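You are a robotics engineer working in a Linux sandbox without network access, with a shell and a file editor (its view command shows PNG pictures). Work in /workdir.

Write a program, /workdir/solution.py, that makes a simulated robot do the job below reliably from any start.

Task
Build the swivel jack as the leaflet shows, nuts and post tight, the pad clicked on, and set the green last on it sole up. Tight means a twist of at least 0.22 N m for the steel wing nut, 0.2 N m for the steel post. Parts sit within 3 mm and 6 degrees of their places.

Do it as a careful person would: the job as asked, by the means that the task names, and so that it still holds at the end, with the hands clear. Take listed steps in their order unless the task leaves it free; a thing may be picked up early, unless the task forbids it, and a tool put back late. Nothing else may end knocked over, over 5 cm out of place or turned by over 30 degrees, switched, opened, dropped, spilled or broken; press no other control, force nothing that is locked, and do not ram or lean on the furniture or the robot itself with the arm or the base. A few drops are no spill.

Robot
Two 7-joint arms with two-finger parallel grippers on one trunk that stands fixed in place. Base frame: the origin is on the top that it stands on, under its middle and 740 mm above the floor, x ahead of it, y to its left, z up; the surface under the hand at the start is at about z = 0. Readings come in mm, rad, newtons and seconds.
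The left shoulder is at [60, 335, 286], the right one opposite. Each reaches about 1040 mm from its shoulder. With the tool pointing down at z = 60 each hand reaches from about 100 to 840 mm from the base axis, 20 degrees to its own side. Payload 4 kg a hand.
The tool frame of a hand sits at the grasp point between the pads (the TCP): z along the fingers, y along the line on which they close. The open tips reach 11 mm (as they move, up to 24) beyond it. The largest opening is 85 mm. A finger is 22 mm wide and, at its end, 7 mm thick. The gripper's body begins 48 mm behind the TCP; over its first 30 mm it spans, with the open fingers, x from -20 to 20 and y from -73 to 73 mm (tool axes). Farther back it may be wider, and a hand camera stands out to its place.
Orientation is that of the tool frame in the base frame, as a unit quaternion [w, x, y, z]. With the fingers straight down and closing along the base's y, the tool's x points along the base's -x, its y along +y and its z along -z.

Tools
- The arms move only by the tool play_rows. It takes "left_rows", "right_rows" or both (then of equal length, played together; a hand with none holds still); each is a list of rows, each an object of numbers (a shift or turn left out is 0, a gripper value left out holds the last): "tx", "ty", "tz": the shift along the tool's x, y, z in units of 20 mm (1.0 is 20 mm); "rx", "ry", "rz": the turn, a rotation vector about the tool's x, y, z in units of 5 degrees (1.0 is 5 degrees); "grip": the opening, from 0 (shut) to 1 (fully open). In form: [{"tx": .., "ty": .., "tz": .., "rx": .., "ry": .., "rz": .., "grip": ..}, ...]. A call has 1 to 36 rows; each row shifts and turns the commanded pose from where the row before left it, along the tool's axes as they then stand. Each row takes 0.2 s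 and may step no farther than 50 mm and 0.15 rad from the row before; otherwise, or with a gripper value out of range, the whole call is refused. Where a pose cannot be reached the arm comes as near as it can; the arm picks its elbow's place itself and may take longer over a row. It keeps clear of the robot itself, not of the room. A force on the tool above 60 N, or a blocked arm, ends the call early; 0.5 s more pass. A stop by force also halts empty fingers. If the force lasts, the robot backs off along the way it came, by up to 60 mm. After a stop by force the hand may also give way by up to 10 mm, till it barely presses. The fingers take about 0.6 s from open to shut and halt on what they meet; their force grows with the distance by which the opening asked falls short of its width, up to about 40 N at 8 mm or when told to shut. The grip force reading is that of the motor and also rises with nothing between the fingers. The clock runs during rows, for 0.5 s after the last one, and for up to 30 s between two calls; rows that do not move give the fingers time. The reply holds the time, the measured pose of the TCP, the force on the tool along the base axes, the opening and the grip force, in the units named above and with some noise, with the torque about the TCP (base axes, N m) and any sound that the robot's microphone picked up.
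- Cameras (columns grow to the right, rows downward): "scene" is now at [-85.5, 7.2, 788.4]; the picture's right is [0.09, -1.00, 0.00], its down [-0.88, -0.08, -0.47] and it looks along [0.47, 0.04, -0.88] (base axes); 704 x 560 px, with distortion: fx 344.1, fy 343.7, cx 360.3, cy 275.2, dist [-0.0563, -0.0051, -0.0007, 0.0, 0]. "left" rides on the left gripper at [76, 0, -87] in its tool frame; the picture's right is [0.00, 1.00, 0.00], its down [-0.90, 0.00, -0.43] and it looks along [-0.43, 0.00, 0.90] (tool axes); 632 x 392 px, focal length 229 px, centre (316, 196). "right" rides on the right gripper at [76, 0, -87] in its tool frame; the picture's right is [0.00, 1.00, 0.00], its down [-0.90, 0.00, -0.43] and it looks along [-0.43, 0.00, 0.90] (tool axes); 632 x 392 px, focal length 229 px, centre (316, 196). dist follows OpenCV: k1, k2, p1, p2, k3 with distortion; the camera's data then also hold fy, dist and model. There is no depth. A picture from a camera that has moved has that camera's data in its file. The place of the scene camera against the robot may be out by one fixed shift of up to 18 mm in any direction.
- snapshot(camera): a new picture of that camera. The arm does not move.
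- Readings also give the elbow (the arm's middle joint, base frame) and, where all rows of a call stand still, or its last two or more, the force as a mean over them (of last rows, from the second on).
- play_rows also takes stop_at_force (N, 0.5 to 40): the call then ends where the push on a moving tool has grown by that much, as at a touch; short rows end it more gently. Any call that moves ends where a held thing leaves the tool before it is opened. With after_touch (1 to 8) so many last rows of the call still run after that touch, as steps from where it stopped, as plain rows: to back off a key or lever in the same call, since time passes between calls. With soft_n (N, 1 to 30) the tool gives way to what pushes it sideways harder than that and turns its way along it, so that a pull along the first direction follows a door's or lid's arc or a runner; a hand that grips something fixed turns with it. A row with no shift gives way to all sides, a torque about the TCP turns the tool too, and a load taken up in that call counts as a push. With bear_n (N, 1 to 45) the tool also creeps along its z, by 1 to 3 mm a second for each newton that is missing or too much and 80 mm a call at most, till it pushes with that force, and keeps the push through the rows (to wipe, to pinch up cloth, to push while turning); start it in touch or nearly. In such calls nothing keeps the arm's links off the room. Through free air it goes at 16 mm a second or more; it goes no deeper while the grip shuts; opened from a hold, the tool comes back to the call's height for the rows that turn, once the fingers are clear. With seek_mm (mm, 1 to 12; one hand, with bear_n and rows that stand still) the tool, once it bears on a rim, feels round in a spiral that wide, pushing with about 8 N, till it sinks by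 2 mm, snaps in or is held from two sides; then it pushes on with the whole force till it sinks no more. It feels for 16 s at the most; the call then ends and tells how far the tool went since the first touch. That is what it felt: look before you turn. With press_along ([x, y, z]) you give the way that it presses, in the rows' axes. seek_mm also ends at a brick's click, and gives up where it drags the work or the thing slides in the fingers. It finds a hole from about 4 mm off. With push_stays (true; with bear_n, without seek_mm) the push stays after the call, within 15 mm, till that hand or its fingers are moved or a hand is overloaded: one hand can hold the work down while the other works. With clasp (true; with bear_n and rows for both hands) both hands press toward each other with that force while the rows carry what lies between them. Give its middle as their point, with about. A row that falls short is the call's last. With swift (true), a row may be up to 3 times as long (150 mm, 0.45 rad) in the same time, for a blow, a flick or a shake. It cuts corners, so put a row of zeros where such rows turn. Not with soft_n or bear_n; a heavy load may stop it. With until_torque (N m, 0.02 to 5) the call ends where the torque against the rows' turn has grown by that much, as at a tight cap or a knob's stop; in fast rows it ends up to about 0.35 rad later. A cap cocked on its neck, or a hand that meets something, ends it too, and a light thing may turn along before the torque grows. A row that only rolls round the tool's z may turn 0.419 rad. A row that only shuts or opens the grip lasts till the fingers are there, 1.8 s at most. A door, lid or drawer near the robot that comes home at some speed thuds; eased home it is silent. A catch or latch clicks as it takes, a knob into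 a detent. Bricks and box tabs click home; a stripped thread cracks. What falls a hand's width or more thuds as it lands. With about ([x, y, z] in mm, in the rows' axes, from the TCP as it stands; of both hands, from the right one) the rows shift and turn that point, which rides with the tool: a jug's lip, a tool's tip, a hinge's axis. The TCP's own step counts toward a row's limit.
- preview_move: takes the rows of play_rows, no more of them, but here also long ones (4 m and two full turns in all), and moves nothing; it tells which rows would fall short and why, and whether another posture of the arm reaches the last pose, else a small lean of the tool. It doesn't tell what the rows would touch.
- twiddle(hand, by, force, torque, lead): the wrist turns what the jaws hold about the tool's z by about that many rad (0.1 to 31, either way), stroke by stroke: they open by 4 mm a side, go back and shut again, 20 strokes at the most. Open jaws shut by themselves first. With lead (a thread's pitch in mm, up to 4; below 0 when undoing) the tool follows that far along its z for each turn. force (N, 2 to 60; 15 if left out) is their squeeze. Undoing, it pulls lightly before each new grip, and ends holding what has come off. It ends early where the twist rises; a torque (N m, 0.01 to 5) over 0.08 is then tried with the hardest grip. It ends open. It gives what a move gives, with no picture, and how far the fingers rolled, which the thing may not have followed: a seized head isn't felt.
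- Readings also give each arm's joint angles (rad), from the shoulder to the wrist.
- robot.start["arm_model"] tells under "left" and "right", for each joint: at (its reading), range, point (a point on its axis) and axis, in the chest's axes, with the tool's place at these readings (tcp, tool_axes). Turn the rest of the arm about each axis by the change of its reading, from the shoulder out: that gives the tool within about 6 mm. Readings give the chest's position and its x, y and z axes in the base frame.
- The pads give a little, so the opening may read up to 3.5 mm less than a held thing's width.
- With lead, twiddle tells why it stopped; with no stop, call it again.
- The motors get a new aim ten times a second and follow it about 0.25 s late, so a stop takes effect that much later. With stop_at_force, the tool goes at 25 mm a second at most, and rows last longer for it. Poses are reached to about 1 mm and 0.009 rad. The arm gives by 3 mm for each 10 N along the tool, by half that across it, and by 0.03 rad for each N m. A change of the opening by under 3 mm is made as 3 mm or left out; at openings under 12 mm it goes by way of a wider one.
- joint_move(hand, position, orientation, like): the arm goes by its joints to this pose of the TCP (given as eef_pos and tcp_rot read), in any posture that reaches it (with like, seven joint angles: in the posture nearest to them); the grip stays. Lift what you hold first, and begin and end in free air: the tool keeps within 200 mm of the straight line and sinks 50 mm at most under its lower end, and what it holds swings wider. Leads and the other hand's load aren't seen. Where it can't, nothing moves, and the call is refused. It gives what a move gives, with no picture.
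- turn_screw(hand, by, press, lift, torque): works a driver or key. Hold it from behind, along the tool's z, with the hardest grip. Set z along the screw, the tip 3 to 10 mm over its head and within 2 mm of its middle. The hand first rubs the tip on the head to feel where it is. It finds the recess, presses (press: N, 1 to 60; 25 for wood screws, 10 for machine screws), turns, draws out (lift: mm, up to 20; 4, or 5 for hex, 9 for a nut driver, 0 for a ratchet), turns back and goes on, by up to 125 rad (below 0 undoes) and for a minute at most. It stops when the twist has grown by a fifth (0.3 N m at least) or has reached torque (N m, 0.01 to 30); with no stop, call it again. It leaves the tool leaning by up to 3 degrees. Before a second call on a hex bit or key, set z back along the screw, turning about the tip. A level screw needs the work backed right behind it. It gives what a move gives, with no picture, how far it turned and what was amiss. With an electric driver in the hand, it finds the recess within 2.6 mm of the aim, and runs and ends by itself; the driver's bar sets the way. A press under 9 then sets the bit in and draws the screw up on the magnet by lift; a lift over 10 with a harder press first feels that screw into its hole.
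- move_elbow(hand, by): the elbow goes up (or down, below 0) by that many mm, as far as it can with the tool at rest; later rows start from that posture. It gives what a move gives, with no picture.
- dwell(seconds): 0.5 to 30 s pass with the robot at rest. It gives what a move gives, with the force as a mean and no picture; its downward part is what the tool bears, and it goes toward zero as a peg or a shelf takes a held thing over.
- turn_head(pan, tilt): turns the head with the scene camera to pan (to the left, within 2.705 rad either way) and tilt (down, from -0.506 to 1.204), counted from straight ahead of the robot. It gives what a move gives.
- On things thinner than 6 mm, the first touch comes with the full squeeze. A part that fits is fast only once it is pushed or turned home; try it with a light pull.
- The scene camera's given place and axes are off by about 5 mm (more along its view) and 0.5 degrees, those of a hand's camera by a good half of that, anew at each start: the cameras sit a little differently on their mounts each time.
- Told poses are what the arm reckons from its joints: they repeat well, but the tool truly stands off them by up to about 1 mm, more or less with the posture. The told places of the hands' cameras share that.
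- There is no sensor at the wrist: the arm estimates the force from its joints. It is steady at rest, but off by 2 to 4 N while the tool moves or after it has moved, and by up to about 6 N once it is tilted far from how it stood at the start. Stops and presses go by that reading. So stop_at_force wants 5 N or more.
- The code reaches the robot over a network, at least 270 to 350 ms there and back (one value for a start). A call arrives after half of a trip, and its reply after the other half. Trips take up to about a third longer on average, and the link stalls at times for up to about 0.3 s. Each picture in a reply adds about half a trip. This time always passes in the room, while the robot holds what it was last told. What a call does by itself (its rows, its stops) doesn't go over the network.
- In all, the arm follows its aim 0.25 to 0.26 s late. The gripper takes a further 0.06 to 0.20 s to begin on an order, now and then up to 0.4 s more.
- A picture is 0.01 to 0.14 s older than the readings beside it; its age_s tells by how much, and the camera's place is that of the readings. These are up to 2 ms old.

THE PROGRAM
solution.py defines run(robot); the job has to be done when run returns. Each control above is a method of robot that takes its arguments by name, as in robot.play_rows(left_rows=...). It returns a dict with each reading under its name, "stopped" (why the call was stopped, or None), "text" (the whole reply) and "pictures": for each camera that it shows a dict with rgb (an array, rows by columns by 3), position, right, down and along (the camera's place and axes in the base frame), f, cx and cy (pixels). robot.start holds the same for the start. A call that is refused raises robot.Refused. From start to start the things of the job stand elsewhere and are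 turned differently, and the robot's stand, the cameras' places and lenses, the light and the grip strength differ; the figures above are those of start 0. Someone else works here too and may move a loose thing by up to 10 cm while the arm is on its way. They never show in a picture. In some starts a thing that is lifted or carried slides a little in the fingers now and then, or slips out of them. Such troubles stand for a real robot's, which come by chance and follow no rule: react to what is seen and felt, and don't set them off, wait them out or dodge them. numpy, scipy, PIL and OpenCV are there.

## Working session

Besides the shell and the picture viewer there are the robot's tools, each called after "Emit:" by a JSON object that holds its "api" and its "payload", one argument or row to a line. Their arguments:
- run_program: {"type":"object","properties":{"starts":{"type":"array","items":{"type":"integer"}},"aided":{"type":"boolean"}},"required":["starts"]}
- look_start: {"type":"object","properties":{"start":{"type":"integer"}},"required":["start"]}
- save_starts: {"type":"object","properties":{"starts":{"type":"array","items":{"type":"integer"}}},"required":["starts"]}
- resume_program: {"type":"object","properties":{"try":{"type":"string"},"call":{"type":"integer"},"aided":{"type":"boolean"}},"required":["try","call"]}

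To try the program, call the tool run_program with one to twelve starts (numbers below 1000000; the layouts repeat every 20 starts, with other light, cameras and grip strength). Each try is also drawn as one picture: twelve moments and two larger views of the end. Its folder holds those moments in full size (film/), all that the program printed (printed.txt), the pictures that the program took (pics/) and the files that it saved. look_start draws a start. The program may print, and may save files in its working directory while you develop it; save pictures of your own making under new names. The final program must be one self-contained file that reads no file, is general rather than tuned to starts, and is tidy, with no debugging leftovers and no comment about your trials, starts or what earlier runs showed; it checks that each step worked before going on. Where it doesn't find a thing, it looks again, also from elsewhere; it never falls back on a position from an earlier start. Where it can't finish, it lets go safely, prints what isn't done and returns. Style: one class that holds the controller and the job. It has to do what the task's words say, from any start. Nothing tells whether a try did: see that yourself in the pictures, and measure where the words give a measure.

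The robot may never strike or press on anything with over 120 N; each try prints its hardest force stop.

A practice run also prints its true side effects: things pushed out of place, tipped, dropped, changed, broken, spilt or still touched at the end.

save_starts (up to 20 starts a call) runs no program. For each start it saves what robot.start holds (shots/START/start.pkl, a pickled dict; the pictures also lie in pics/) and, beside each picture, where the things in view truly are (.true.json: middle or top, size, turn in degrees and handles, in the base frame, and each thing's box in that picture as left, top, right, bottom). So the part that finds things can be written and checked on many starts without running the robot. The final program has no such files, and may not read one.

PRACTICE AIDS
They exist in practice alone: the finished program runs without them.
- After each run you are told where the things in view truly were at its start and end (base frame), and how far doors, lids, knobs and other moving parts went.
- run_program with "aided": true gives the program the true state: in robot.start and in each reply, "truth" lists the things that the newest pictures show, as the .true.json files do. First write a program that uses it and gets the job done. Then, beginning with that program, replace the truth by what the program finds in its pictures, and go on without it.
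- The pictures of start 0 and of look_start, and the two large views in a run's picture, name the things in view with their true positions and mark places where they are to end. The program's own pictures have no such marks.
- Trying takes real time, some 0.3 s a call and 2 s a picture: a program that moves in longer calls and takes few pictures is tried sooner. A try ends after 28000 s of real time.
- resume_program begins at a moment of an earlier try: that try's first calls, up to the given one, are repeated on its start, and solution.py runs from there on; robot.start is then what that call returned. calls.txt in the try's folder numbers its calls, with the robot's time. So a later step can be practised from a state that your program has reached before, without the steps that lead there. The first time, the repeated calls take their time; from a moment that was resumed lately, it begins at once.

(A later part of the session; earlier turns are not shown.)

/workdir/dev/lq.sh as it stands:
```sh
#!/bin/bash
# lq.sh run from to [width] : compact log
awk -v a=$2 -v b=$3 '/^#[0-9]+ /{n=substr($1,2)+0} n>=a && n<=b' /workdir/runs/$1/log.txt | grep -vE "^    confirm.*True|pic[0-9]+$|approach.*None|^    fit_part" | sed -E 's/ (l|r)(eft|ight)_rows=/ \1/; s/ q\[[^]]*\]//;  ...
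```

Emit:
{"api": "run_program", "payload": {
  "starts": [30,31,32,33,34,35,36,37,38,39],
  "aided": true
}}

```text
start 30: the program ran to its end; ended at 545 s after 321 calls; force stops 0; side effects: none; picture: runs/019_start30/film.png
truly, at the start (base frame, mm): spindle foot middle [431.0, 462.0, 40.0], turned -90.0 degrees; index block middle [248.0, 503.0, 25.0], turned -90.0 degrees; brass bearing ring middle [193.0, -171.0, 16.0], turned -75.0 degrees; swivel arm middle [439.0, 288.0, 63.0], turned -91.0 degrees; black collar middle [325.0, -38.0, 16.0], turned 13.0 degrees; brass last pin middle [438.0, 23.0, 33.0], turned -90.0 degrees; red index pin middle [368.0, 89.0, 21.0], turned 104.0 degrees; long toe sleeve middle [397.0, -90.0, 41.0], turned -79.0 degrees; yellow spacer middle [341.0, -132.0, 17.0], turned -156.0 degrees; yellow spacer middle [112.0, 64.0, 5.0], turned -44.0 degrees; toe saddle middle [397.0, -193.0, 23.0], turned 38.0 degrees; green last middle [441.0, 604.0, 66.0], turned 24.0 degrees; steel wing nut middle [149.0, -28.0, 9.0], turned -108.0 degrees; steel wing nut middle [147.0, -78.0, 9.0], turned 35.0 degrees; steel post middle [251.0, 13.0, 26.0], turned 83.0 degrees; rubber toe pad middle [494.0, -94.0, 12.0], turned 116.0 degrees
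truly, at the end (base frame, mm): spindle foot middle [252.0, 282.0, 52.0], turned -90.0 degrees; steel washer middle [304.0, 283.0, 36.0], turned -90.0 degrees; steel washer middle [198.0, 283.0, 36.0], turned 120.0 degrees; index block middle [251.0, 195.0, 37.0], turned -90.0 degrees; brass bearing ring middle [193.0, -171.0, 16.0], turned -75.0 degrees; swivel arm middle [439.0, 289.0, 63.0], turned -91.0 degrees; black collar middle [325.0, -38.0, 16.0], turned 13.0 degrees; brass last pin middle [438.0, 23.0, 33.0], turned -90.0 degrees; red index pin middle [368.0, 91.0, 21.0], turned 104.0 degrees; long toe sleeve middle [397.0, -90.0, 41.0], turned -79.0 degrees; yellow spacer middle [341.0, -132.0, 17.0], turned -156.0 degrees; yellow spacer middle [112.0, 64.0, 5.0], turned -44.0 degrees; toe saddle middle [397.0, -193.0, 23.0], turned 38.0 degrees; green last middle [441.0, 604.0, 66.0], turned 24.0 degrees; steel wing nut middle [277.0, -21.0, 19.0], turned -117.0 degrees; steel wing nut middle [220.0, 49.0, 19.0], turned 34.0 degrees
Stopped because the wing nut could not be picked up. Not fitted: last, swivel arm, saddle, pad, index pin, bearing ring, spacer, brass pin, collar, sleeve, post, wing nut.

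start 31: the program ran to its end; ended at 526 s after 273 calls; force stops 0; side effects: none; picture: runs/019_start31/film.png
truly, at the start (base frame, mm): spindle foot middle [253.0, 408.0, 40.0], turned -90.0 degrees; steel washer middle [273.0, 585.0, 22.0], turned -90.0 degrees; brass bearing ring middle [207.0, -194.0, 16.0], turned 108.0 degrees; swivel arm middle [421.0, 135.0, 63.0], turned 107.0 degrees; black collar middle [252.0, -128.0, 16.0], turned -101.0 degrees; brass last pin middle [438.0, 23.0, 33.0], turned -90.0 degrees; red index pin middle [454.0, -164.0, 21.0], turned -12.0 degrees; long toe sleeve middle [402.0, -6.0, 41.0], turned -30.0 degrees; yellow spacer middle [303.0, -77.0, 17.0], turned 126.0 degrees; yellow spacer middle [169.0, -22.0, 17.0], turned -103.0 degrees; toe saddle middle [439.0, -229.0, 16.0], turned 125.0 degrees; green last middle [474.0, 531.0, 66.0], turned 2.0 degrees; steel wing nut middle [210.0, 35.0, 21.0], turned 135.0 degrees; steel wing nut middle [239.0, -13.0, 21.0], turned 2.0 degrees; steel post middle [146.0, 41.0, 14.0], turned 146.0 degrees; rubber toe pad middle [391.0, -107.0, 18.0], turned -176.0 degrees
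truly, at the end (base frame, mm): spindle foot middle [251.0, 283.0, 52.0], turned -90.0 degrees; steel washer middle [305.0, 283.0, 36.0], turned -90.0 degrees; steel washer middle [198.0, 283.0, 36.0], turned -90.0 degrees; index block middle [251.0, 195.0, 37.0], turned -90.0 degrees; brass bearing ring middle [207.0, -194.0, 16.0], turned 108.0 degrees; swivel arm middle [421.0, 135.0, 63.0], turned 107.0 degrees; black collar middle [252.0, -128.0, 16.0], turned -101.0 degrees; brass last pin middle [438.0, 23.0, 33.0], turned -90.0 degrees; red index pin middle [452.0, -164.0, 21.0], turned -12.0 degrees; long toe sleeve middle [402.0, -6.0, 41.0], turned -30.0 degrees; yellow spacer middle [303.0, -77.0, 17.0], turned 126.0 degrees; yellow spacer middle [169.0, -22.0, 17.0], turned -103.0 degrees; toe saddle middle [439.0, -229.0, 16.0], turned 125.0 degrees; green last middle [493.0, 531.0, 66.0], turned 16.0 degrees; steel wing nut middle [328.0, -3.0, 19.0], turned 23.0 degrees; steel wing nut middle [265.0, 6.0, 20.0], turned 91.0 degrees
Stopped because the wing nut could not be picked up. Not fitted: last, swivel arm, saddle, pad, index pin, bearing ring, spacer, brass pin, collar, sleeve, post, wing nut.

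start 32: the program ran to its end; ended at 1570 s after 895 calls; force stops 0; side effects: none; picture: runs/019_start32/film.png
truly, at the start (base frame, mm): spindle foot middle [333.0, 550.0, 36.0], turned -87.0 degrees; steel washer middle [273.0, 485.0, 22.0], turned -90.0 degrees; steel washer middle [323.0, 485.0, 22.0], turned -90.0 degrees; index block middle [226.0, 412.0, 25.0], turned -103.0 degrees; brass bearing ring middle [117.0, -191.0, 4.0], turned 8.0 degrees; swivel arm middle [436.0, 112.0, 63.0], turned 82.0 degrees; black collar middle [323.0, -272.0, 16.0], turned -90.0 degrees; brass last pin middle [488.0, -77.0, 33.0], turned -90.0 degrees; red index pin middle [418.0, -236.0, 21.0], turned 46.0 degrees; long toe sleeve middle [474.0, -239.0, 41.0], turned 88.0 degrees; yellow spacer middle [367.0, -122.0, 17.0], turned -76.0 degrees; yellow spacer middle [355.0, -70.0, 17.0], turned 5.0 degrees; toe saddle middle [432.0, -166.0, 23.0], turned -17.0 degrees; green last middle [459.0, 377.0, 66.0], turned -90.0 degrees; steel wing nut middle [282.0, -41.0, 21.0], turned -172.0 degrees; steel wing nut middle [165.0, -4.0, 9.0], turned 125.0 degrees
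truly, at the end (base frame, mm): spindle foot middle [302.0, 183.0, 52.0], turned -90.0 degrees; steel washer middle [354.0, 183.0, 36.0], turned -90.0 degrees; steel washer middle [247.0, 183.0, 36.0], turned -91.0 degrees; index block middle [301.0, 95.0, 37.0], turned -90.0 degrees; brass bearing ring middle [301.0, 183.0, 46.0], turned 70.0 degrees; swivel arm middle [302.0, 116.0, 101.0], turned -90.0 degrees; black collar middle [301.0, 183.0, 68.0], turned -90.0 degrees; brass last pin middle [302.0, 183.0, 107.0], turned -90.0 degrees; red index pin middle [302.0, 95.0, 60.0], turned 79.0 degrees; long toe sleeve middle [301.0, 43.0, 93.0], turned 88.0 degrees; yellow spacer middle [301.0, 43.0, 137.0], turned -76.0 degrees; yellow spacer middle [302.0, 43.0, 127.0], turned 4.0 degrees; green last middle [301.0, 118.0, 154.0], turned -91.0 degrees; steel wing nut middle [354.0, 183.0, 48.0], turned -140.0 degrees; steel wing nut middle [248.0, 183.0, 48.0], turned 114.0 degrees; steel post middle [302.0, 183.0, 86.0], turned -56.0 degrees
The jack is built and the last sits on it.

start 33: the program ran to its end; ended at 883 s after 443 calls; force stops 0; side effects: none; picture: runs/019_start33/film.png
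truly, at the start (base frame, mm): spindle foot middle [303.0, 308.0, 40.0], turned -90.0 degrees; steel washer middle [273.0, 485.0, 22.0], turned -90.0 degrees; steel washer middle [323.0, 485.0, 22.0], turned -90.0 degrees; index block middle [298.0, 403.0, 25.0], turned -90.0 degrees; brass bearing ring middle [91.0, -181.0, 4.0], turned -179.0 degrees; swivel arm middle [448.0, 115.0, 63.0], turned -90.0 degrees; black collar middle [362.0, -181.0, 16.0], turned 13.0 degrees; brass last pin middle [488.0, -77.0, 33.0], turned -90.0 degrees; red index pin middle [494.0, 200.0, 21.0], turned -3.0 degrees; long toe sleeve middle [452.0, -244.0, 41.0], turned -137.0 degrees; yellow spacer middle [161.0, -38.0, 5.0], turned -74.0 degrees; yellow spacer middle [291.0, -163.0, 17.0], turned -27.0 degrees; toe saddle middle [403.0, -272.0, 23.0], turned -90.0 degrees; green last middle [478.0, 417.0, 66.0], turned -94.0 degrees; steel wing nut middle [229.0, -131.0, 21.0], turned -98.0 degrees; steel wing nut middle [179.0, -100.0, 9.0], turned -99.0 degrees
truly, at the end (base frame, mm): spindle foot middle [301.0, 183.0, 52.0], turned -90.0 degrees; steel washer middle [353.0, 183.0, 36.0], turned -90.0 degrees; index block middle [301.0, 95.0, 37.0], turned -90.0 degrees; brass bearing ring middle [91.0, -181.0, 4.0], turned -179.0 degrees; swivel arm middle [448.0, 115.0, 63.0], turned -90.0 degrees; black collar middle [362.0, -181.0, 16.0], turned 13.0 degrees; brass last pin middle [488.0, -77.0, 33.0], turned -90.0 degrees; red index pin middle [492.0, 200.0, 21.0], turned -3.0 degrees; long toe sleeve middle [452.0, -244.0, 41.0], turned -137.0 degrees; yellow spacer middle [161.0, -38.0, 5.0], turned -74.0 degrees; yellow spacer middle [291.0, -163.0, 17.0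], turned -27.0 degrees; toe saddle middle [403.0, -272.0, 23.0], turned -90.0 degrees; green last middle [480.0, 419.0, 66.0], turned -91.0 degrees; steel wing nut middle [374.0, -98.0, 20.0], turned 45.0 degrees; steel wing nut middle [248.0, 183.0, 48.0], turned 115.0 degrees; steel post middle [297.0, -71.0, 26.0], turned -176.0 degrees
Stopped because the wing nut could not be picked up. Not fitted: last, swivel arm, saddle, pad, index pin, bearing ring, spacer, brass pin, collar, sleeve, post, wing nut.

start 34: the program ran to its end; ended at 303 s after 192 calls; force stops 0; side effects: none; picture: runs/019_start34/film.png
truly, at the start (base frame, mm): spindle foot middle [253.0, 358.0, 40.0], turned -90.0 degrees; steel washer middle [223.0, 535.0, 22.0], turned -90.0 degrees; steel washer middle [273.0, 535.0, 22.0], turned -90.0 degrees; index block middle [365.0, 597.0, 22.0], turned 124.0 degrees; brass bearing ring middle [40.0, -178.0, 4.0], turned 83.0 degrees; swivel arm middle [398.0, 165.0, 63.0], turned -90.0 degrees; black collar middle [289.0, -145.0, 16.0], turned -153.0 degrees; brass last pin middle [438.0, -27.0, 33.0], turned -90.0 degrees; red index pin middle [432.0, 35.0, 21.0], turned 105.0 degrees; long toe sleeve middle [389.0, -100.0, 41.0], turned 8.0 degrees; yellow spacer middle [115.0, -121.0, 5.0], turned 102.0 degrees; yellow spacer middle [184.0, -98.0, 17.0], turned -158.0 degrees; toe saddle middle [422.0, -197.0, 23.0], turned -155.0 degrees; green last middle [417.0, 403.0, 66.0], turned 85.0 degrees; steel wing nut middle [127.0, 77.0, 9.0], turned 72.0 degrees; steel wing nut middle [149.0, 0.0, 9.0], turned -102.0 degrees
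truly, at the end (base frame, mm): spindle foot middle [251.0, 232.0, 52.0], turned -90.0 degrees; steel washer middle [216.0, 229.0, 39.0], turned -101.0 degrees; steel washer middle [221.0, 240.0, 36.0], turned -53.0 degrees; index block middle [251.0, 145.0, 37.0], turned 90.0 degrees; brass bearing ring middle [40.0, -178.0, 4.0], turned 83.0 degrees; swivel arm middle [393.0, 149.0, 63.0], turned -85.0 degrees; black collar middle [289.0, -145.0, 16.0], turned -153.0 degrees; brass last pin middle [438.0, -27.0, 33.0], turned -90.0 degrees; red index pin middle [432.0, 37.0, 21.0], turned 105.0 degrees; long toe sleeve middle [389.0, -100.0, 41.0], turned 8.0 degrees; yellow spacer middle [115.0, -121.0, 5.0], turned 102.0 degrees; yellow spacer middle [184.0, -98.0, 17.0], turned -158.0 degrees; toe saddle middle [422.0, -197.0, 23.0], turned -155.0 degrees; green last middle [430.0, 260.0, 66.0], turned 103.0 degrees; steel wing nut middle [127.0, 77.0, 9.0], turned 72.0 degrees; steel wing nut middle [149.0, 0.0, 9.0], turned -102.0 degrees
Stopped because the washer was not found. Not fitted: last, swivel arm, saddle, pad, index pin, bearing ring, spacer, brass pin, collar, sleeve, post, wing nut, washer.

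start 35: the program ran to its end; ended at 1507 s after 794 calls; force stops 0; side effects: none; picture: runs/019_start35/film.png
truly, at the start (base frame, mm): spindle foot middle [303.0, 308.0, 40.0], turned -90.0 degrees; steel washer middle [273.0, 485.0, 22.0], turned -90.0 degrees; steel washer middle [323.0, 485.0, 22.0], turned -90.0 degrees; index block middle [298.0, 403.0, 25.0], turned -90.0 degrees; brass bearing ring middle [240.0, -284.0, 16.0], turned -56.0 degrees; swivel arm middle [448.0, 115.0, 63.0], turned -90.0 degrees; black collar middle [332.0, -261.0, 16.0], turned -128.0 degrees; brass last pin middle [488.0, -77.0, 33.0], turned -90.0 degrees; red index pin middle [455.0, -158.0, 21.0], turned -94.0 degrees; long toe sleeve middle [452.0, -277.0, 41.0], turned -140.0 degrees; yellow spacer middle [139.0, -165.0, 5.0], turned 163.0 degrees; yellow spacer middle [329.0, -76.0, 17.0], turned 67.0 degrees; toe saddle middle [514.0, -241.0, 23.0], turned 95.0 degrees; green last middle [460.0, 497.0, 66.0], turned 80.0 degrees; steel wing nut middle [224.0, -175.0, 20.0], turned 74.0 degrees; steel wing nut middle [328.0, -193.0, 20.0], turned -96.0 degrees
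truly, at the end (base frame, mm): spindle foot middle [301.0, 183.0, 52.0], turned -90.0 degrees; steel washer middle [248.0, 184.0, 36.0], turned -90.0 degrees; index block middle [301.0, 95.0, 37.0], turned -90.0 degrees; brass bearing ring middle [301.0, 182.0, 46.0], turned -58.0 degrees; swivel arm middle [302.0, 115.0, 101.0], turned -90.0 degrees; black collar middle [301.0, 182.0, 68.0], turned -126.0 degrees; brass last pin middle [301.0, 183.0, 107.0], turned -108.0 degrees; red index pin middle [301.0, 94.0, 60.0], turned -169.0 degrees; long toe sleeve middle [302.0, 43.0, 93.0], turned -141.0 degrees; yellow spacer middle [302.0, 42.0, 127.0], turned 164.0 degrees; green last middle [461.0, 512.0, 66.0], turned 75.0 degrees; steel wing nut middle [248.0, 183.0, 48.0], turned -67.0 degrees; steel wing nut middle [354.0, 183.0, 48.0], turned 44.0 degrees; steel post middle [301.0, 183.0, 86.0], turned 67.0 degrees; rubber toe pad middle [302.0, 43.0, 164.0], turned 116.0 degrees; near heel margin middle [333.0, -773.0, 186.0], turned to 77.1 degrees (shut 0.0, open 80.0)
truly, parts that move: near heel margin turns from 0 (shut) to 80 (open) degrees: 77.1 at the start, 77.1 to 77.1 on the way, 77.1 at the end
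Stopped because the last was not found. Not fitted: last.

start 36: the program ran to its end; ended at 597 s after 334 calls; force stops 0; side effects: none; picture: runs/019_start36/film.png
truly, at the start (base frame, mm): spindle foot middle [303.0, 208.0, 40.0], turned -90.0 degrees; steel washer middle [273.0, 385.0, 22.0], turned -90.0 degrees; steel washer middle [323.0, 385.0, 22.0], turned -90.0 degrees; index block middle [240.0, 304.0, 25.0], turned 104.0 degrees; brass bearing ring middle [254.0, -392.0, 16.0], turned -118.0 degrees; swivel arm middle [477.0, -42.0, 63.0], turned -89.0 degrees; black collar middle [268.0, -216.0, 16.0], turned 105.0 degrees; brass last pin middle [488.0, -177.0, 33.0], turned -90.0 degrees; red index pin middle [420.0, -76.0, 21.0], turned -60.0 degrees; long toe sleeve middle [522.0, -271.0, 41.0], turned 90.0 degrees; yellow spacer middle [256.0, -159.0, 17.0], turned -165.0 degrees; yellow spacer middle [41.0, -96.0, 5.0], turned -56.0 degrees; toe saddle middle [462.0, -342.0, 23.0], turned 18.0 degrees; green last middle [478.0, 383.0, 66.0], turned 66.0 degrees; steel wing nut middle [185.0, -146.0, 9.0], turned -128.0 degrees; steel wing nut middle [339.0, -272.0, 21.0], turned 10.0 degrees
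truly, at the end (base frame, mm): spindle foot middle [301.0, 82.0, 52.0], turned -90.0 degrees; steel washer middle [248.0, 83.0, 36.0], turned -90.0 degrees; steel washer middle [354.0, 83.0, 36.0], turned -85.0 degrees; index block middle [301.0, -6.0, 37.0], turned 90.0 degrees; brass bearing ring middle [254.0, -392.0, 16.0], turned -118.0 degrees; swivel arm middle [477.0, -42.0, 63.0], turned -89.0 degrees; black collar middle [268.0, -216.0, 16.0], turned 105.0 degrees; brass last pin middle [488.0, -177.0, 33.0], turned -90.0 degrees; red index pin middle [421.0, -78.0, 21.0], turned -60.0 degrees; long toe sleeve middle [522.0, -271.0, 41.0], turned 90.0 degrees; yellow spacer middle [256.0, -159.0, 17.0], turned -165.0 degrees; yellow spacer middle [41.0, -96.0, 5.0], turned -56.0 degrees; toe saddle middle [462.0, -342.0, 23.0], turned 18.0 degrees; green last middle [478.0, 383.0, 66.0], turned 66.0 degrees; steel wing nut middle [456.0, 117.0, 19.0], turned -30.0 degrees; steel wing nut middle [450.0, -111.0, 22.0], turned -54.0 degrees
Stopped because the wing nut could not be picked up. Not fitted: last, swivel arm, saddle, pad, index pin, bearing ring, spacer, brass pin, collar, sleeve, post, wing nut.

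start 37: the program ran to its end; ended at 946 s after 530 calls; force stops 0; side effects: none; picture: runs/019_start37/film.png
truly, at the start (base frame, mm): spindle foot middle [303.0, 358.0, 40.0], turned -90.0 degrees; steel washer middle [273.0, 535.0, 22.0], turned -90.0 degrees; steel washer middle [323.0, 535.0, 22.0], turned -90.0 degrees; index block middle [203.0, 487.0, 22.0], turned -43.0 degrees; brass bearing ring middle [91.0, -185.0, 4.0], turned 41.0 degrees; swivel arm middle [448.0, 165.0, 63.0], turned -90.0 degrees; black collar middle [338.0, -87.0, 16.0], turned 33.0 degrees; brass last pin middle [488.0, -27.0, 33.0], turned -90.0 degrees; red index pin middle [442.0, 0.0, 21.0], turned -105.0 degrees; long toe sleeve middle [400.0, 83.0, 41.0], turned -77.0 degrees; yellow spacer middle [187.0, -15.0, 5.0], turned -63.0 degrees; yellow spacer middle [125.0, -38.0, 5.0], turned 117.0 degrees; toe saddle middle [409.0, -163.0, 23.0], turned -134.0 degrees; green last middle [559.0, 498.0, 63.0], turned -46.0 degrees; steel wing nut middle [199.0, 84.0, 9.0], turned 69.0 degrees; steel wing nut middle [272.0, -75.0, 21.0], turned 156.0 degrees
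truly, at the end (base frame, mm): spindle foot middle [300.0, 233.0, 52.0], turned -90.0 degrees; steel washer middle [354.0, 233.0, 36.0], turned -90.0 degrees; index block middle [301.0, 145.0, 37.0], turned -90.0 degrees; brass bearing ring middle [91.0, -185.0, 4.0], turned 41.0 degrees; swivel arm middle [448.0, 165.0, 63.0], turned -90.0 degrees; black collar middle [338.0, -87.0, 16.0], turned 33.0 degrees; brass last pin middle [488.0, -27.0, 33.0], turned -90.0 degrees; red index pin middle [442.0, 1.0, 21.0], turned -105.0 degrees; long toe sleeve middle [400.0, 83.0, 41.0], turned -77.0 degrees; yellow spacer middle [187.0, -15.0, 5.0], turned -63.0 degrees; yellow spacer middle [125.0, -38.0, 5.0], turned 117.0 degrees; toe saddle middle [409.0, -163.0, 23.0], turned -134.0 degrees; green last middle [559.0, 498.0, 63.0], turned -47.0 degrees; steel wing nut middle [278.0, -79.0, 19.0], turned 14.0 degrees; steel wing nut middle [248.0, 233.0, 48.0], turned -123.0 degrees; steel post middle [366.0, 6.0, 26.0], turned 105.0 degrees
Stopped because the wing nut could not be picked up. Not fitted: last, swivel arm, saddle, pad, index pin, bearing ring, spacer, brass pin, collar, sleeve, post, wing nut.

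start 38: the program ran to its end; ended at 621 s after 330 calls; force stops 0; side effects: none; picture: runs/019_start38/film.png
truly, at the start (base frame, mm): spindle foot middle [303.0, 308.0, 40.0], turned -90.0 degrees; steel washer middle [273.0, 485.0, 22.0], turned -90.0 degrees; steel washer middle [323.0, 485.0, 22.0], turned -90.0 degrees; index block middle [347.0, 426.0, 25.0], turned -91.0 degrees; brass bearing ring middle [239.0, -245.0, 16.0], turned -56.0 degrees; swivel arm middle [451.0, 139.0, 63.0], turned 125.0 degrees; black collar middle [322.0, -163.0, 16.0], turned -81.0 degrees; brass last pin middle [488.0, -77.0, 33.0], turned -90.0 degrees; red index pin middle [457.0, -158.0, 21.0], turned -94.0 degrees; long toe sleeve middle [445.0, -196.0, 41.0], turned 93.0 degrees; yellow spacer middle [146.0, -162.0, 5.0], turned -150.0 degrees; yellow spacer middle [174.0, 32.0, 5.0], turned -141.0 degrees; toe saddle middle [491.0, -238.0, 23.0], turned -174.0 degrees; green last middle [459.0, 377.0, 66.0], turned -90.0 degrees; steel wing nut middle [198.0, -66.0, 9.0], turned 91.0 degrees; steel wing nut middle [384.0, -257.0, 20.0], turned 98.0 degrees
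truly, at the end (base frame, mm): spindle foot middle [302.0, 183.0, 52.0], turned -90.0 degrees; steel washer middle [248.0, 183.0, 36.0], turned -90.0 degrees; steel washer middle [354.0, 183.0, 36.0], turned -91.0 degrees; index block middle [301.0, 95.0, 37.0], turned -90.0 degrees; brass bearing ring middle [239.0, -245.0, 16.0], turned -56.0 degrees; swivel arm middle [451.0, 139.0, 63.0], turned 125.0 degrees; black collar middle [322.0, -163.0, 16.0], turned -81.0 degrees; brass last pin middle [488.0, -77.0, 33.0], turned -90.0 degrees; red index pin middle [457.0, -158.0, 21.0], turned -94.0 degrees; long toe sleeve middle [445.0, -196.0, 41.0], turned 93.0 degrees; yellow spacer middle [146.0, -162.0, 5.0], turned -150.0 degrees; yellow spacer middle [174.0, 32.0, 5.0], turned -141.0 degrees; toe saddle middle [491.0, -238.0, 23.0], turned -174.0 degrees; green last middle [459.0, 377.0, 66.0], turned -90.0 degrees; steel wing nut middle [256.0, -100.0, 20.0], turned 89.0 degrees; steel wing nut middle [339.0, 300.0, 23.0], turned 82.0 degrees
Stopped because the wing nut could not be picked up. Not fitted: last, swivel arm, saddle, pad, index pin, bearing ring, spacer, brass pin, collar, sleeve, post, wing nut.

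start 39: the program ran to its end; ended at 840 s after 444 calls; force stops 0; side effects: none; picture: runs/019_start39/film.png
truly, at the start (base frame, mm): spindle foot middle [253.0, 358.0, 40.0], turned -90.0 degrees; steel washer middle [223.0, 535.0, 22.0], turned -90.0 degrees; steel washer middle [273.0, 535.0, 22.0], turned -90.0 degrees; index block middle [248.0, 453.0, 25.0], turned -90.0 degrees; brass bearing ring middle [216.0, -245.0, 16.0], turned 92.0 degrees; swivel arm middle [398.0, 165.0, 63.0], turned -90.0 degrees; black collar middle [285.0, -242.0, 16.0], turned -162.0 degrees; brass last pin middle [438.0, -27.0, 33.0], turned -90.0 degrees; red index pin middle [414.0, -125.0, 21.0], turned 36.0 degrees; long toe sleeve middle [377.0, -55.0, 41.0], turned 134.0 degrees; yellow spacer middle [193.0, -111.0, 17.0], turned -65.0 degrees; yellow spacer middle [338.0, -151.0, 17.0], turned 94.0 degrees; toe saddle middle [435.0, -222.0, 23.0], turned 166.0 degrees; green last middle [377.0, 428.0, 66.0], turned 91.0 degrees; steel wing nut middle [151.0, 43.0, 9.0], turned -69.0 degrees; steel wing nut middle [130.0, -6.0, 9.0], turned -177.0 degrees
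truly, at the end (base frame, mm): spindle foot middle [251.0, 232.0, 52.0], turned -90.0 degrees; steel washer middle [304.0, 233.0, 36.0], turned -87.0 degrees; index block middle [251.0, 145.0, 37.0], turned -90.0 degrees; brass bearing ring middle [216.0, -245.0, 16.0], turned 92.0 degrees; swivel arm middle [398.0, 165.0, 63.0], turned -90.0 degrees; black collar middle [285.0, -242.0, 16.0], turned -162.0 degrees; brass last pin middle [438.0, -27.0, 33.0], turned -90.0 degrees; red index pin middle [413.0, -126.0, 21.0], turned 36.0 degrees; long toe sleeve middle [377.0, -55.0, 41.0], turned 134.0 degrees; yellow spacer middle [193.0, -111.0, 17.0], turned -65.0 degrees; yellow spacer middle [338.0, -151.0, 17.0], turned 94.0 degrees; toe saddle middle [435.0, -222.0, 23.0], turned 166.0 degrees; green last middle [377.0, 428.0, 66.0], turned 91.0 degrees; steel wing nut middle [279.0, -46.0, 20.0], turned 30.0 degrees; steel wing nut middle [198.0, 233.0, 48.0], turned -122.0 degrees; steel post middle [287.0, -60.0, 26.0], turned -113.0 degrees
Stopped because the wing nut was not found. Not fitted: last, swivel arm, saddle, pad, index pin, bearing ring, spacer, brass pin, collar, sleeve, post, wing nut.
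```

```bash
cd /workdir; n=$(grep "=====" runs/019_start31/log.txt | tail -1 | sed -E 's/.*call ([0-9]+).*/\1/'); dev/lq.sh 019_start31 $n 235 175 | grep -v "^#.* [lr][0-9]* p\[33[0-9]\..,-\?6[34]"
```

```text
 refit_bed [-0. 0.2 -0. ] yaw0.02 sup0.49 True
 refit washer [0.6 0.1 -0. ] sup0.54
 seated <washer [304.5 282.8 34. -0.3] s0.52> left [303.9 282.5 34.1 -0.3] -> True 
===== fit_part washer done at call 108 t 180.3
#110 t187 l13 p[239.0,-19.3,102.1] F[0.2,-1.9,-0.7] Mz0.05 w85.1 
 approach <wing nut [235.5 -3.6 20.3 89.4 -13.4 16.4] s0.34> . -> <plan left c4.6 at[236.1 -19.8 37.7] lean78 slant12 open56> 
#113 t192 l12 sf=9 p[238.3,-19.1,47.5] F[0.1,-2.6,0.6] Mz0.14 w26.1 
#114 t193 l1 p[238.3,-19.1,47.5] F[0.0,-2.5,0.5] Mz0.15 w56.1 
 level_wings <wing nut [235.5 -3.6 20.3 89.4 -13.4 16.4] s0.34> <plan left c4.6 at[237.9 -19.7 37.7] lean78 slant12 open56> -> None 
#115 t194 l3 sf=9 p[238.6,-19.1,37.5] F[-1.1,-3.5,1.0] Mz0.14 w56.1 
#116 t196 l1 p[239.0,-18.6,38.7] F[-0.1,-2.5,2.9] Mz0.11 w15.5 
#117 t197 l1 p[238.8,-18.6,36.9] F[-0.3,-3.2,0.4] Mz0.18 w56.8 
 shun left [237.9 -19.7 37.7 -123.1 119. 12.9] -> None 
#118 t199 l3 p[238.6,-18.7,98.6] F[0.6,-2.4,-1.7] Mz-0.01 w56.8 
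 take -> False 
#120 t206 l17 p[212.9,41.4,102.0] F[0.1,-3.1,-0.2] Mz-0.02 w85.1 
 approach <wing nut [200.8 29.7 20.3 23.5 101. 87.9] s0.33> . -> <plan left c4.9 at[212.3 41.2 37.7] lean78 slant12 open56> 
#123 t210 l12 sf=9 p[212.6,40.4,47.0] F[0.8,-1.4,0.7] Mz0.15 w25.7 
#124 t211 l1 p[212.7,40.6,47.1] F[0.8,-1.6,0.5] Mz0.15 w55.4 
 level_wings <wing nut [200.8 29.7 20.3 23.5 101. 87.9] s0.33> <plan left c4.9 at[213.6 39.9 37.7] lean78 slant12 open56> -> None 
#125 t213 l3 sf=9 p[213.3,39.5,37.4] F[1.4,-1.9,0.8] Mz0.01 w55.4 
#126 t215 l1 p[213.3,39.4,37.5] F[1.5,-2.0,0.8] Mz-0.02 w38.0 
 held wing nut w38.0 in_hand [0.3 0.1 17.9] seems [2.7 -0.2 -1.7] turn -9.3
#128 t217 l3 p[212.9,39.9,77.5] F[1.2,-1.5,-0.6] Mz0.02 w38.0 
 take -> True 
#130 t223 l26 p[356.1,42.6,71.3] F[2.3,-2.7,-0.5] Mz-0.45 w38.0 
#131 t224 l3 p[355.6,43.0,41.1] F[2.9,-2.6,1.2] Mz-0.4 w38.0 
#132 t226 l6 sf=6 p[356.3,43.2,36.1] F[2.9,-1.9,1.4] Mz-0.39 w38.0 
 lower h=1.0 of 4 off(tool) [0.7 -0.4]
 set_down left . [355.9 43.1 35.1 94.8 -94.8 48.4] -> True 
#133 t228 l1 p[356.4,43.3,36.1] F[2.8,-1.8,1.6] Mz-0.38 w46.9 
#134 t229 l3 p[356.5,43.7,78.0] F[3.1,-2.4,-0.6] Mz-0.45 w46.9 
#135 t233 move_elbow hand=left by=119.84952629361126 p[356.0,43.4,78.1] F[3.7,-1.5,-0.8] Mz-0.59 w46.9 
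#139 t244 l10 p[424.9,743.6,330.8] F[-0.1,-2.6,-2.5] Mz0.18 w46.9 
#140 t252 joint_move hand=left p[427.3,744.2,329.5] F[-1.6,-1.8,-2.5] Mz0.07 w46.9 
 untwist left 1.80 -> True 
#144 t262 r18 p[355.7,27.5,106.0] F[-0.7,0.0,-1.6] Mz-0.09 w85.1 
 confirm <wing nut [356.1 28.5 12.1 -0.3] s0.33> . -> False by [0. 0. 0.]
#147 t268 r19 p[304.3,71.1,156.1] F[0.1,1.6,-1.0] Mz-0.24 w85.1 
#150 t272 r11 p[303.8,-15.5,156.2] F[-0.2,0.5,-2.0] Mz-0.1 w85.1 
 spot -> None <wing nut [357.5 20.4 24. 118.5 14.9 9.3] s0.24> <wing nut [242.2 31.1 23.7 30.4 141.5 89.6] s0.24>
#153 t280 r8 p[247.0,46.6,103.4] F[1.1,1.3,-0.1] Mz-0.18 w85.1 
 approach <wing nut [242. 32.2 25.5 27.2 147.4 77.9] s0.28> . -> <plan right c1.8 at[248.4 47.9 37.4] lean114 slant10 open56> 
#156 t285 r15 sf=9 p[247.5,48.0,37.5] F[-0.7,0.5,0.2] Mz-0.04 w56.1 
#157 t288 r1 p[247.6,48.2,37.9] F[-0.8,0.2,2.8] Mz-0.01 w38.0 
 held wing nut w38.0 in_hand [-4.3 0.2 19. ] seems [-0.4 -0. 0.8] turn 4.9
#159 t290 r3 p[248.1,47.7,77.8] F[-1.4,1.8,0.4] Mz-0.04 w38.0 
 take -> True 
#161 t294 r14 p[413.1,300.0,74.9] F[-0.7,0.7,-3.1] Mz-0.05 w38.0 
#162 t296 r3 p[412.5,300.2,45.4] F[0.6,0.4,-1.9] Mz-0.16 w38.0 
#163 t298 r7 sf=6 p[412.9,300.1,41.4] F[-1.6,2.0,0.0] Mz-0.26 w38.0 
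 lower h=2.0 of 4 off(tool) [0.7 -0.1]
 set_down right . [413.1 300.1 39.4 -155. -64.2 -32.8] -> True 
#164 t299 r1 p[412.8,299.8,39.8] F[-0.4,-1.0,-1.7] Mz-0.09 w46.9 
#165 t300 r3 p[413.6,299.4,82.1] F[-1.9,-1.2,-2.5] Mz-0.25 w46.9 
#169 t313 r10 p[427.0,-744.6,331.0] F[0.2,2.0,-0.7] Mz-0.2 w46.9 
#170 t319 joint_move hand=right p[427.8,-744.4,329.6] F[-0.8,0.7,-0.2] Mz-0.05 w46.9 
 untwist right 1.80 -> True 
#174 t326 l9 p[420.5,307.5,103.5] F[-0.1,-1.2,-0.1] Mz0.13 w85.1 
 approach <wing nut [411.2 293.5 20.3 60.1 99.9 114. ] s0.37> . -> <plan left c5.3 at[422.3 305.3 37.7] lean78 slant12 open56> 
#177 t331 l13 sf=9 p[421.6,305.8,48.3] F[1.7,-1.2,0.4] Mz0.02 w25.7 
#178 t333 l1 p[421.6,305.8,48.2] F[1.7,-1.0,0.3] Mz0.02 w55.4 
 level_wings <wing nut [411.2 293.5 20.3 60.1 99.9 114. ] s0.37> <plan left c5.3 at[420.9 306.6 37.7] lean78 slant12 open56> -> None 
#179 t334 l3 sf=9 p[420.4,306.4,37.8] F[1.1,-2.1,1.2] Mz0.13 w55.4 
#180 t336 l1 p[420.5,306.5,38.1] F[0.5,-1.9,4.1] Mz0.11 w38.0 
 held wing nut w38.0 in_hand [0. 0.5 18.3] seems [0.6 -0. 0.7] turn -8.8
#182 t338 l3 p[420.7,306.4,78.5] F[1.8,-1.4,-1.9] Mz-0.03 w38.0 
 take -> True 
#184 t347 l36 p[276.2,6.5,198.1] F[1.0,-2.1,1.2] Mz0.14 w38.0 
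#185 t348 l4 p[275.2,7.3,70.5] F[0.6,-1.8,0.8] Mz0.31 w38.0 
#186 t350 l3 p[274.7,7.3,42.6] F[1.4,-1.4,2.2] Mz0.18 w38.0 
#187 t352 l7 sf=6 p[275.6,8.1,36.3] F[1.8,-1.8,2.7] Mz0.25 w38.0 
 lower h=0.7 of 4 off(tool) [0.2 0.3]
 set_down left . [275.2 7.5 35.6 32.9 -122.6 16.7] -> True 
#188 t353 l1 p[275.6,8.1,36.4] F[1.9,-2.2,2.9] Mz0.09 w46.9 
#189 t354 l3 p[276.2,7.9,78.9] F[0.9,-3.4,-1.2] Mz0.12 w46.9 
#190 t358 move_elbow hand=left by=152.88254306947078 p[275.7,7.5,78.5] F[1.7,-2.8,0.8] Mz0.21 w46.9 
#193 t368 move_elbow hand=left by=32.898331273653156 p[334.9,639.0,292.9] F[0.3,-1.8,0.9] Mz0.09 w46.9 
#195 t372 r15 p[264.7,1.5,107.2] F[1.1,1.3,-1.0] Mz-0.16 w85.1 
 confirm <wing nut [262.5 1.1 12.1 -60. ] s0.37> . -> False by [0. 0. 0.]
#198 t381 r12 p[309.5,55.7,156.4] F[1.3,0.5,-0.5] Mz-0.21 w85.1 
#201 t385 r10 p[309.2,-31.5,156.2] F[-2.1,0.1,-1.1] Mz-0.2 w85.1 
 spot -> None <wing nut [256.2 -4.5 28.2 118.8 -67.7 -33.5] s0.20> <wing nut [356.9 20.4 24.5 113.8 7.9 18.1] s0.25>
 shun left [359.3 12.5 37.9 -23.5 178.5 0. ] -> None 
#206 t402 l32 p[360.0,12.9,87.4] F[-0.2,-2.0,0.3] Mz0.02 w32.7 
#207 t405 l11 sf=9 p[360.2,12.5,38.0] F[0.8,-2.1,0.8] Mz0.07 w32.7 
#208 t407 l1 p[361.5,11.5,40.2] F[1.3,-1.6,3.9] Mz0.15 w18.8 
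 held wing nut w18.8 in_hand [1.7 0.4 19.8] seems [-0.6 0.1 3.1] turn 5.6
#210 t409 l4 p[360.0,13.2,78.0] F[-0.3,-1.6,-1.0] Mz-0.05 w18.8 
#212 t411 l4 p[322.7,9.5,64.1] F[1.9,-1.1,-1.6] Mz-0.14 w18.8 
#213 t414 l10 sf=7 p[322.9,8.7,41.4] F[1.5,-1.7,0.7] Mz-0.16 w18.8 r8 FORCE
#214 t415 l1 p[323.3,8.4,42.4] F[1.7,-1.7,1.4] Mz-0.1 w28.4 
#215 t417 l3 p[322.2,8.8,100.4] F[1.4,-0.1,0.0] Mz-0.35 w28.4 
 put_down left -> None 
 shift <wing nut [323.2 11.8 20.3 91.4 0.6 30.3] s0.25> -> None 
#217 t423 l5 p[238.5,-13.3,101.2] F[1.0,-1.9,-1.2] Mz-0.04 w85.1 
 approach <wing nut [257.9 -2.5 24.2 107.9 -60.7 -35.5] s0.32> . -> <plan left c1.7 at[242.3 -11.7 36.9] lean114 slant6 open56> 
#220 t428 l15 sf=9 p[242.5,-11.8,37.0] F[-0.4,-1.8,1.9] Mz-0.03 w56.1 
#221 t430 l1 p[242.6,-11.9,37.1] F[-0.6,-2.0,1.9] Mz-0.06 w38.0 
 held wing nut w38.0 in_hand [-7.3 -0. 18.9] seems [0.3 -0. -0.3] turn 0.2
#223 t432 l3 p[242.3,-11.8,77.6] F[-0.3,-2.6,-2.6] Mz0.0 w38.0 
 take -> True 
#225 t435 l6 p[266.6,2.8,77.1] F[0.2,-1.0,-0.4] Mz0.0 w38.0 
#226 t436 l3 p[266.4,3.2,47.4] F[1.1,-1.9,0.1] Mz0.09 w38.0 
#227 t439 l7 sf=6 p[267.4,3.5,40.9] F[1.2,-1.4,0.8] Mz0.16 w38.0 
 lower h=0.4 of 4 off(tool) [-0.6 -0.6]
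 set_down left . [266.4 3.4 40.5 60.2 -145.4 12.8] -> True 
#228 t440 l1 p[267.4,3.5,40.9] F[1.2,-1.3,1.1] Mz0.17 w46.9 
#229 t441 l3 p[267.2,3.6,83.9] F[1.9,-1.9,-1.1] Mz-0.08 w46.9 
#231 t446 l5 p[263.0,-1.3,102.9] F[-1.1,-1.8,-2.1] Mz0.03 w85.1 
 approach <wing nut [275.2 7.9 20.3 91.5 -21.3 -49.9] s0.32> . -> <plan left c4.3 at[263.7 -3.5 37.7] lean78 slant12 open56> 
#234 t450 l13 sf=9 p[263.5,-1.8,46.4] F[-0.6,-0.8,0.2] Mz0.01 w25.7 
#235 t451 l1 p[263.6,-1.7,46.8] F[-0.7,-0.9,0.1] Mz-0.03 w56.8 
 level_wings <wing nut [275.2 7.9 20.3 91.5 -21.3 -49.9] s0.32> <plan left c4.3 at[262.4 -2.2 37.7] lean78 slant12 open56> -> None 
```

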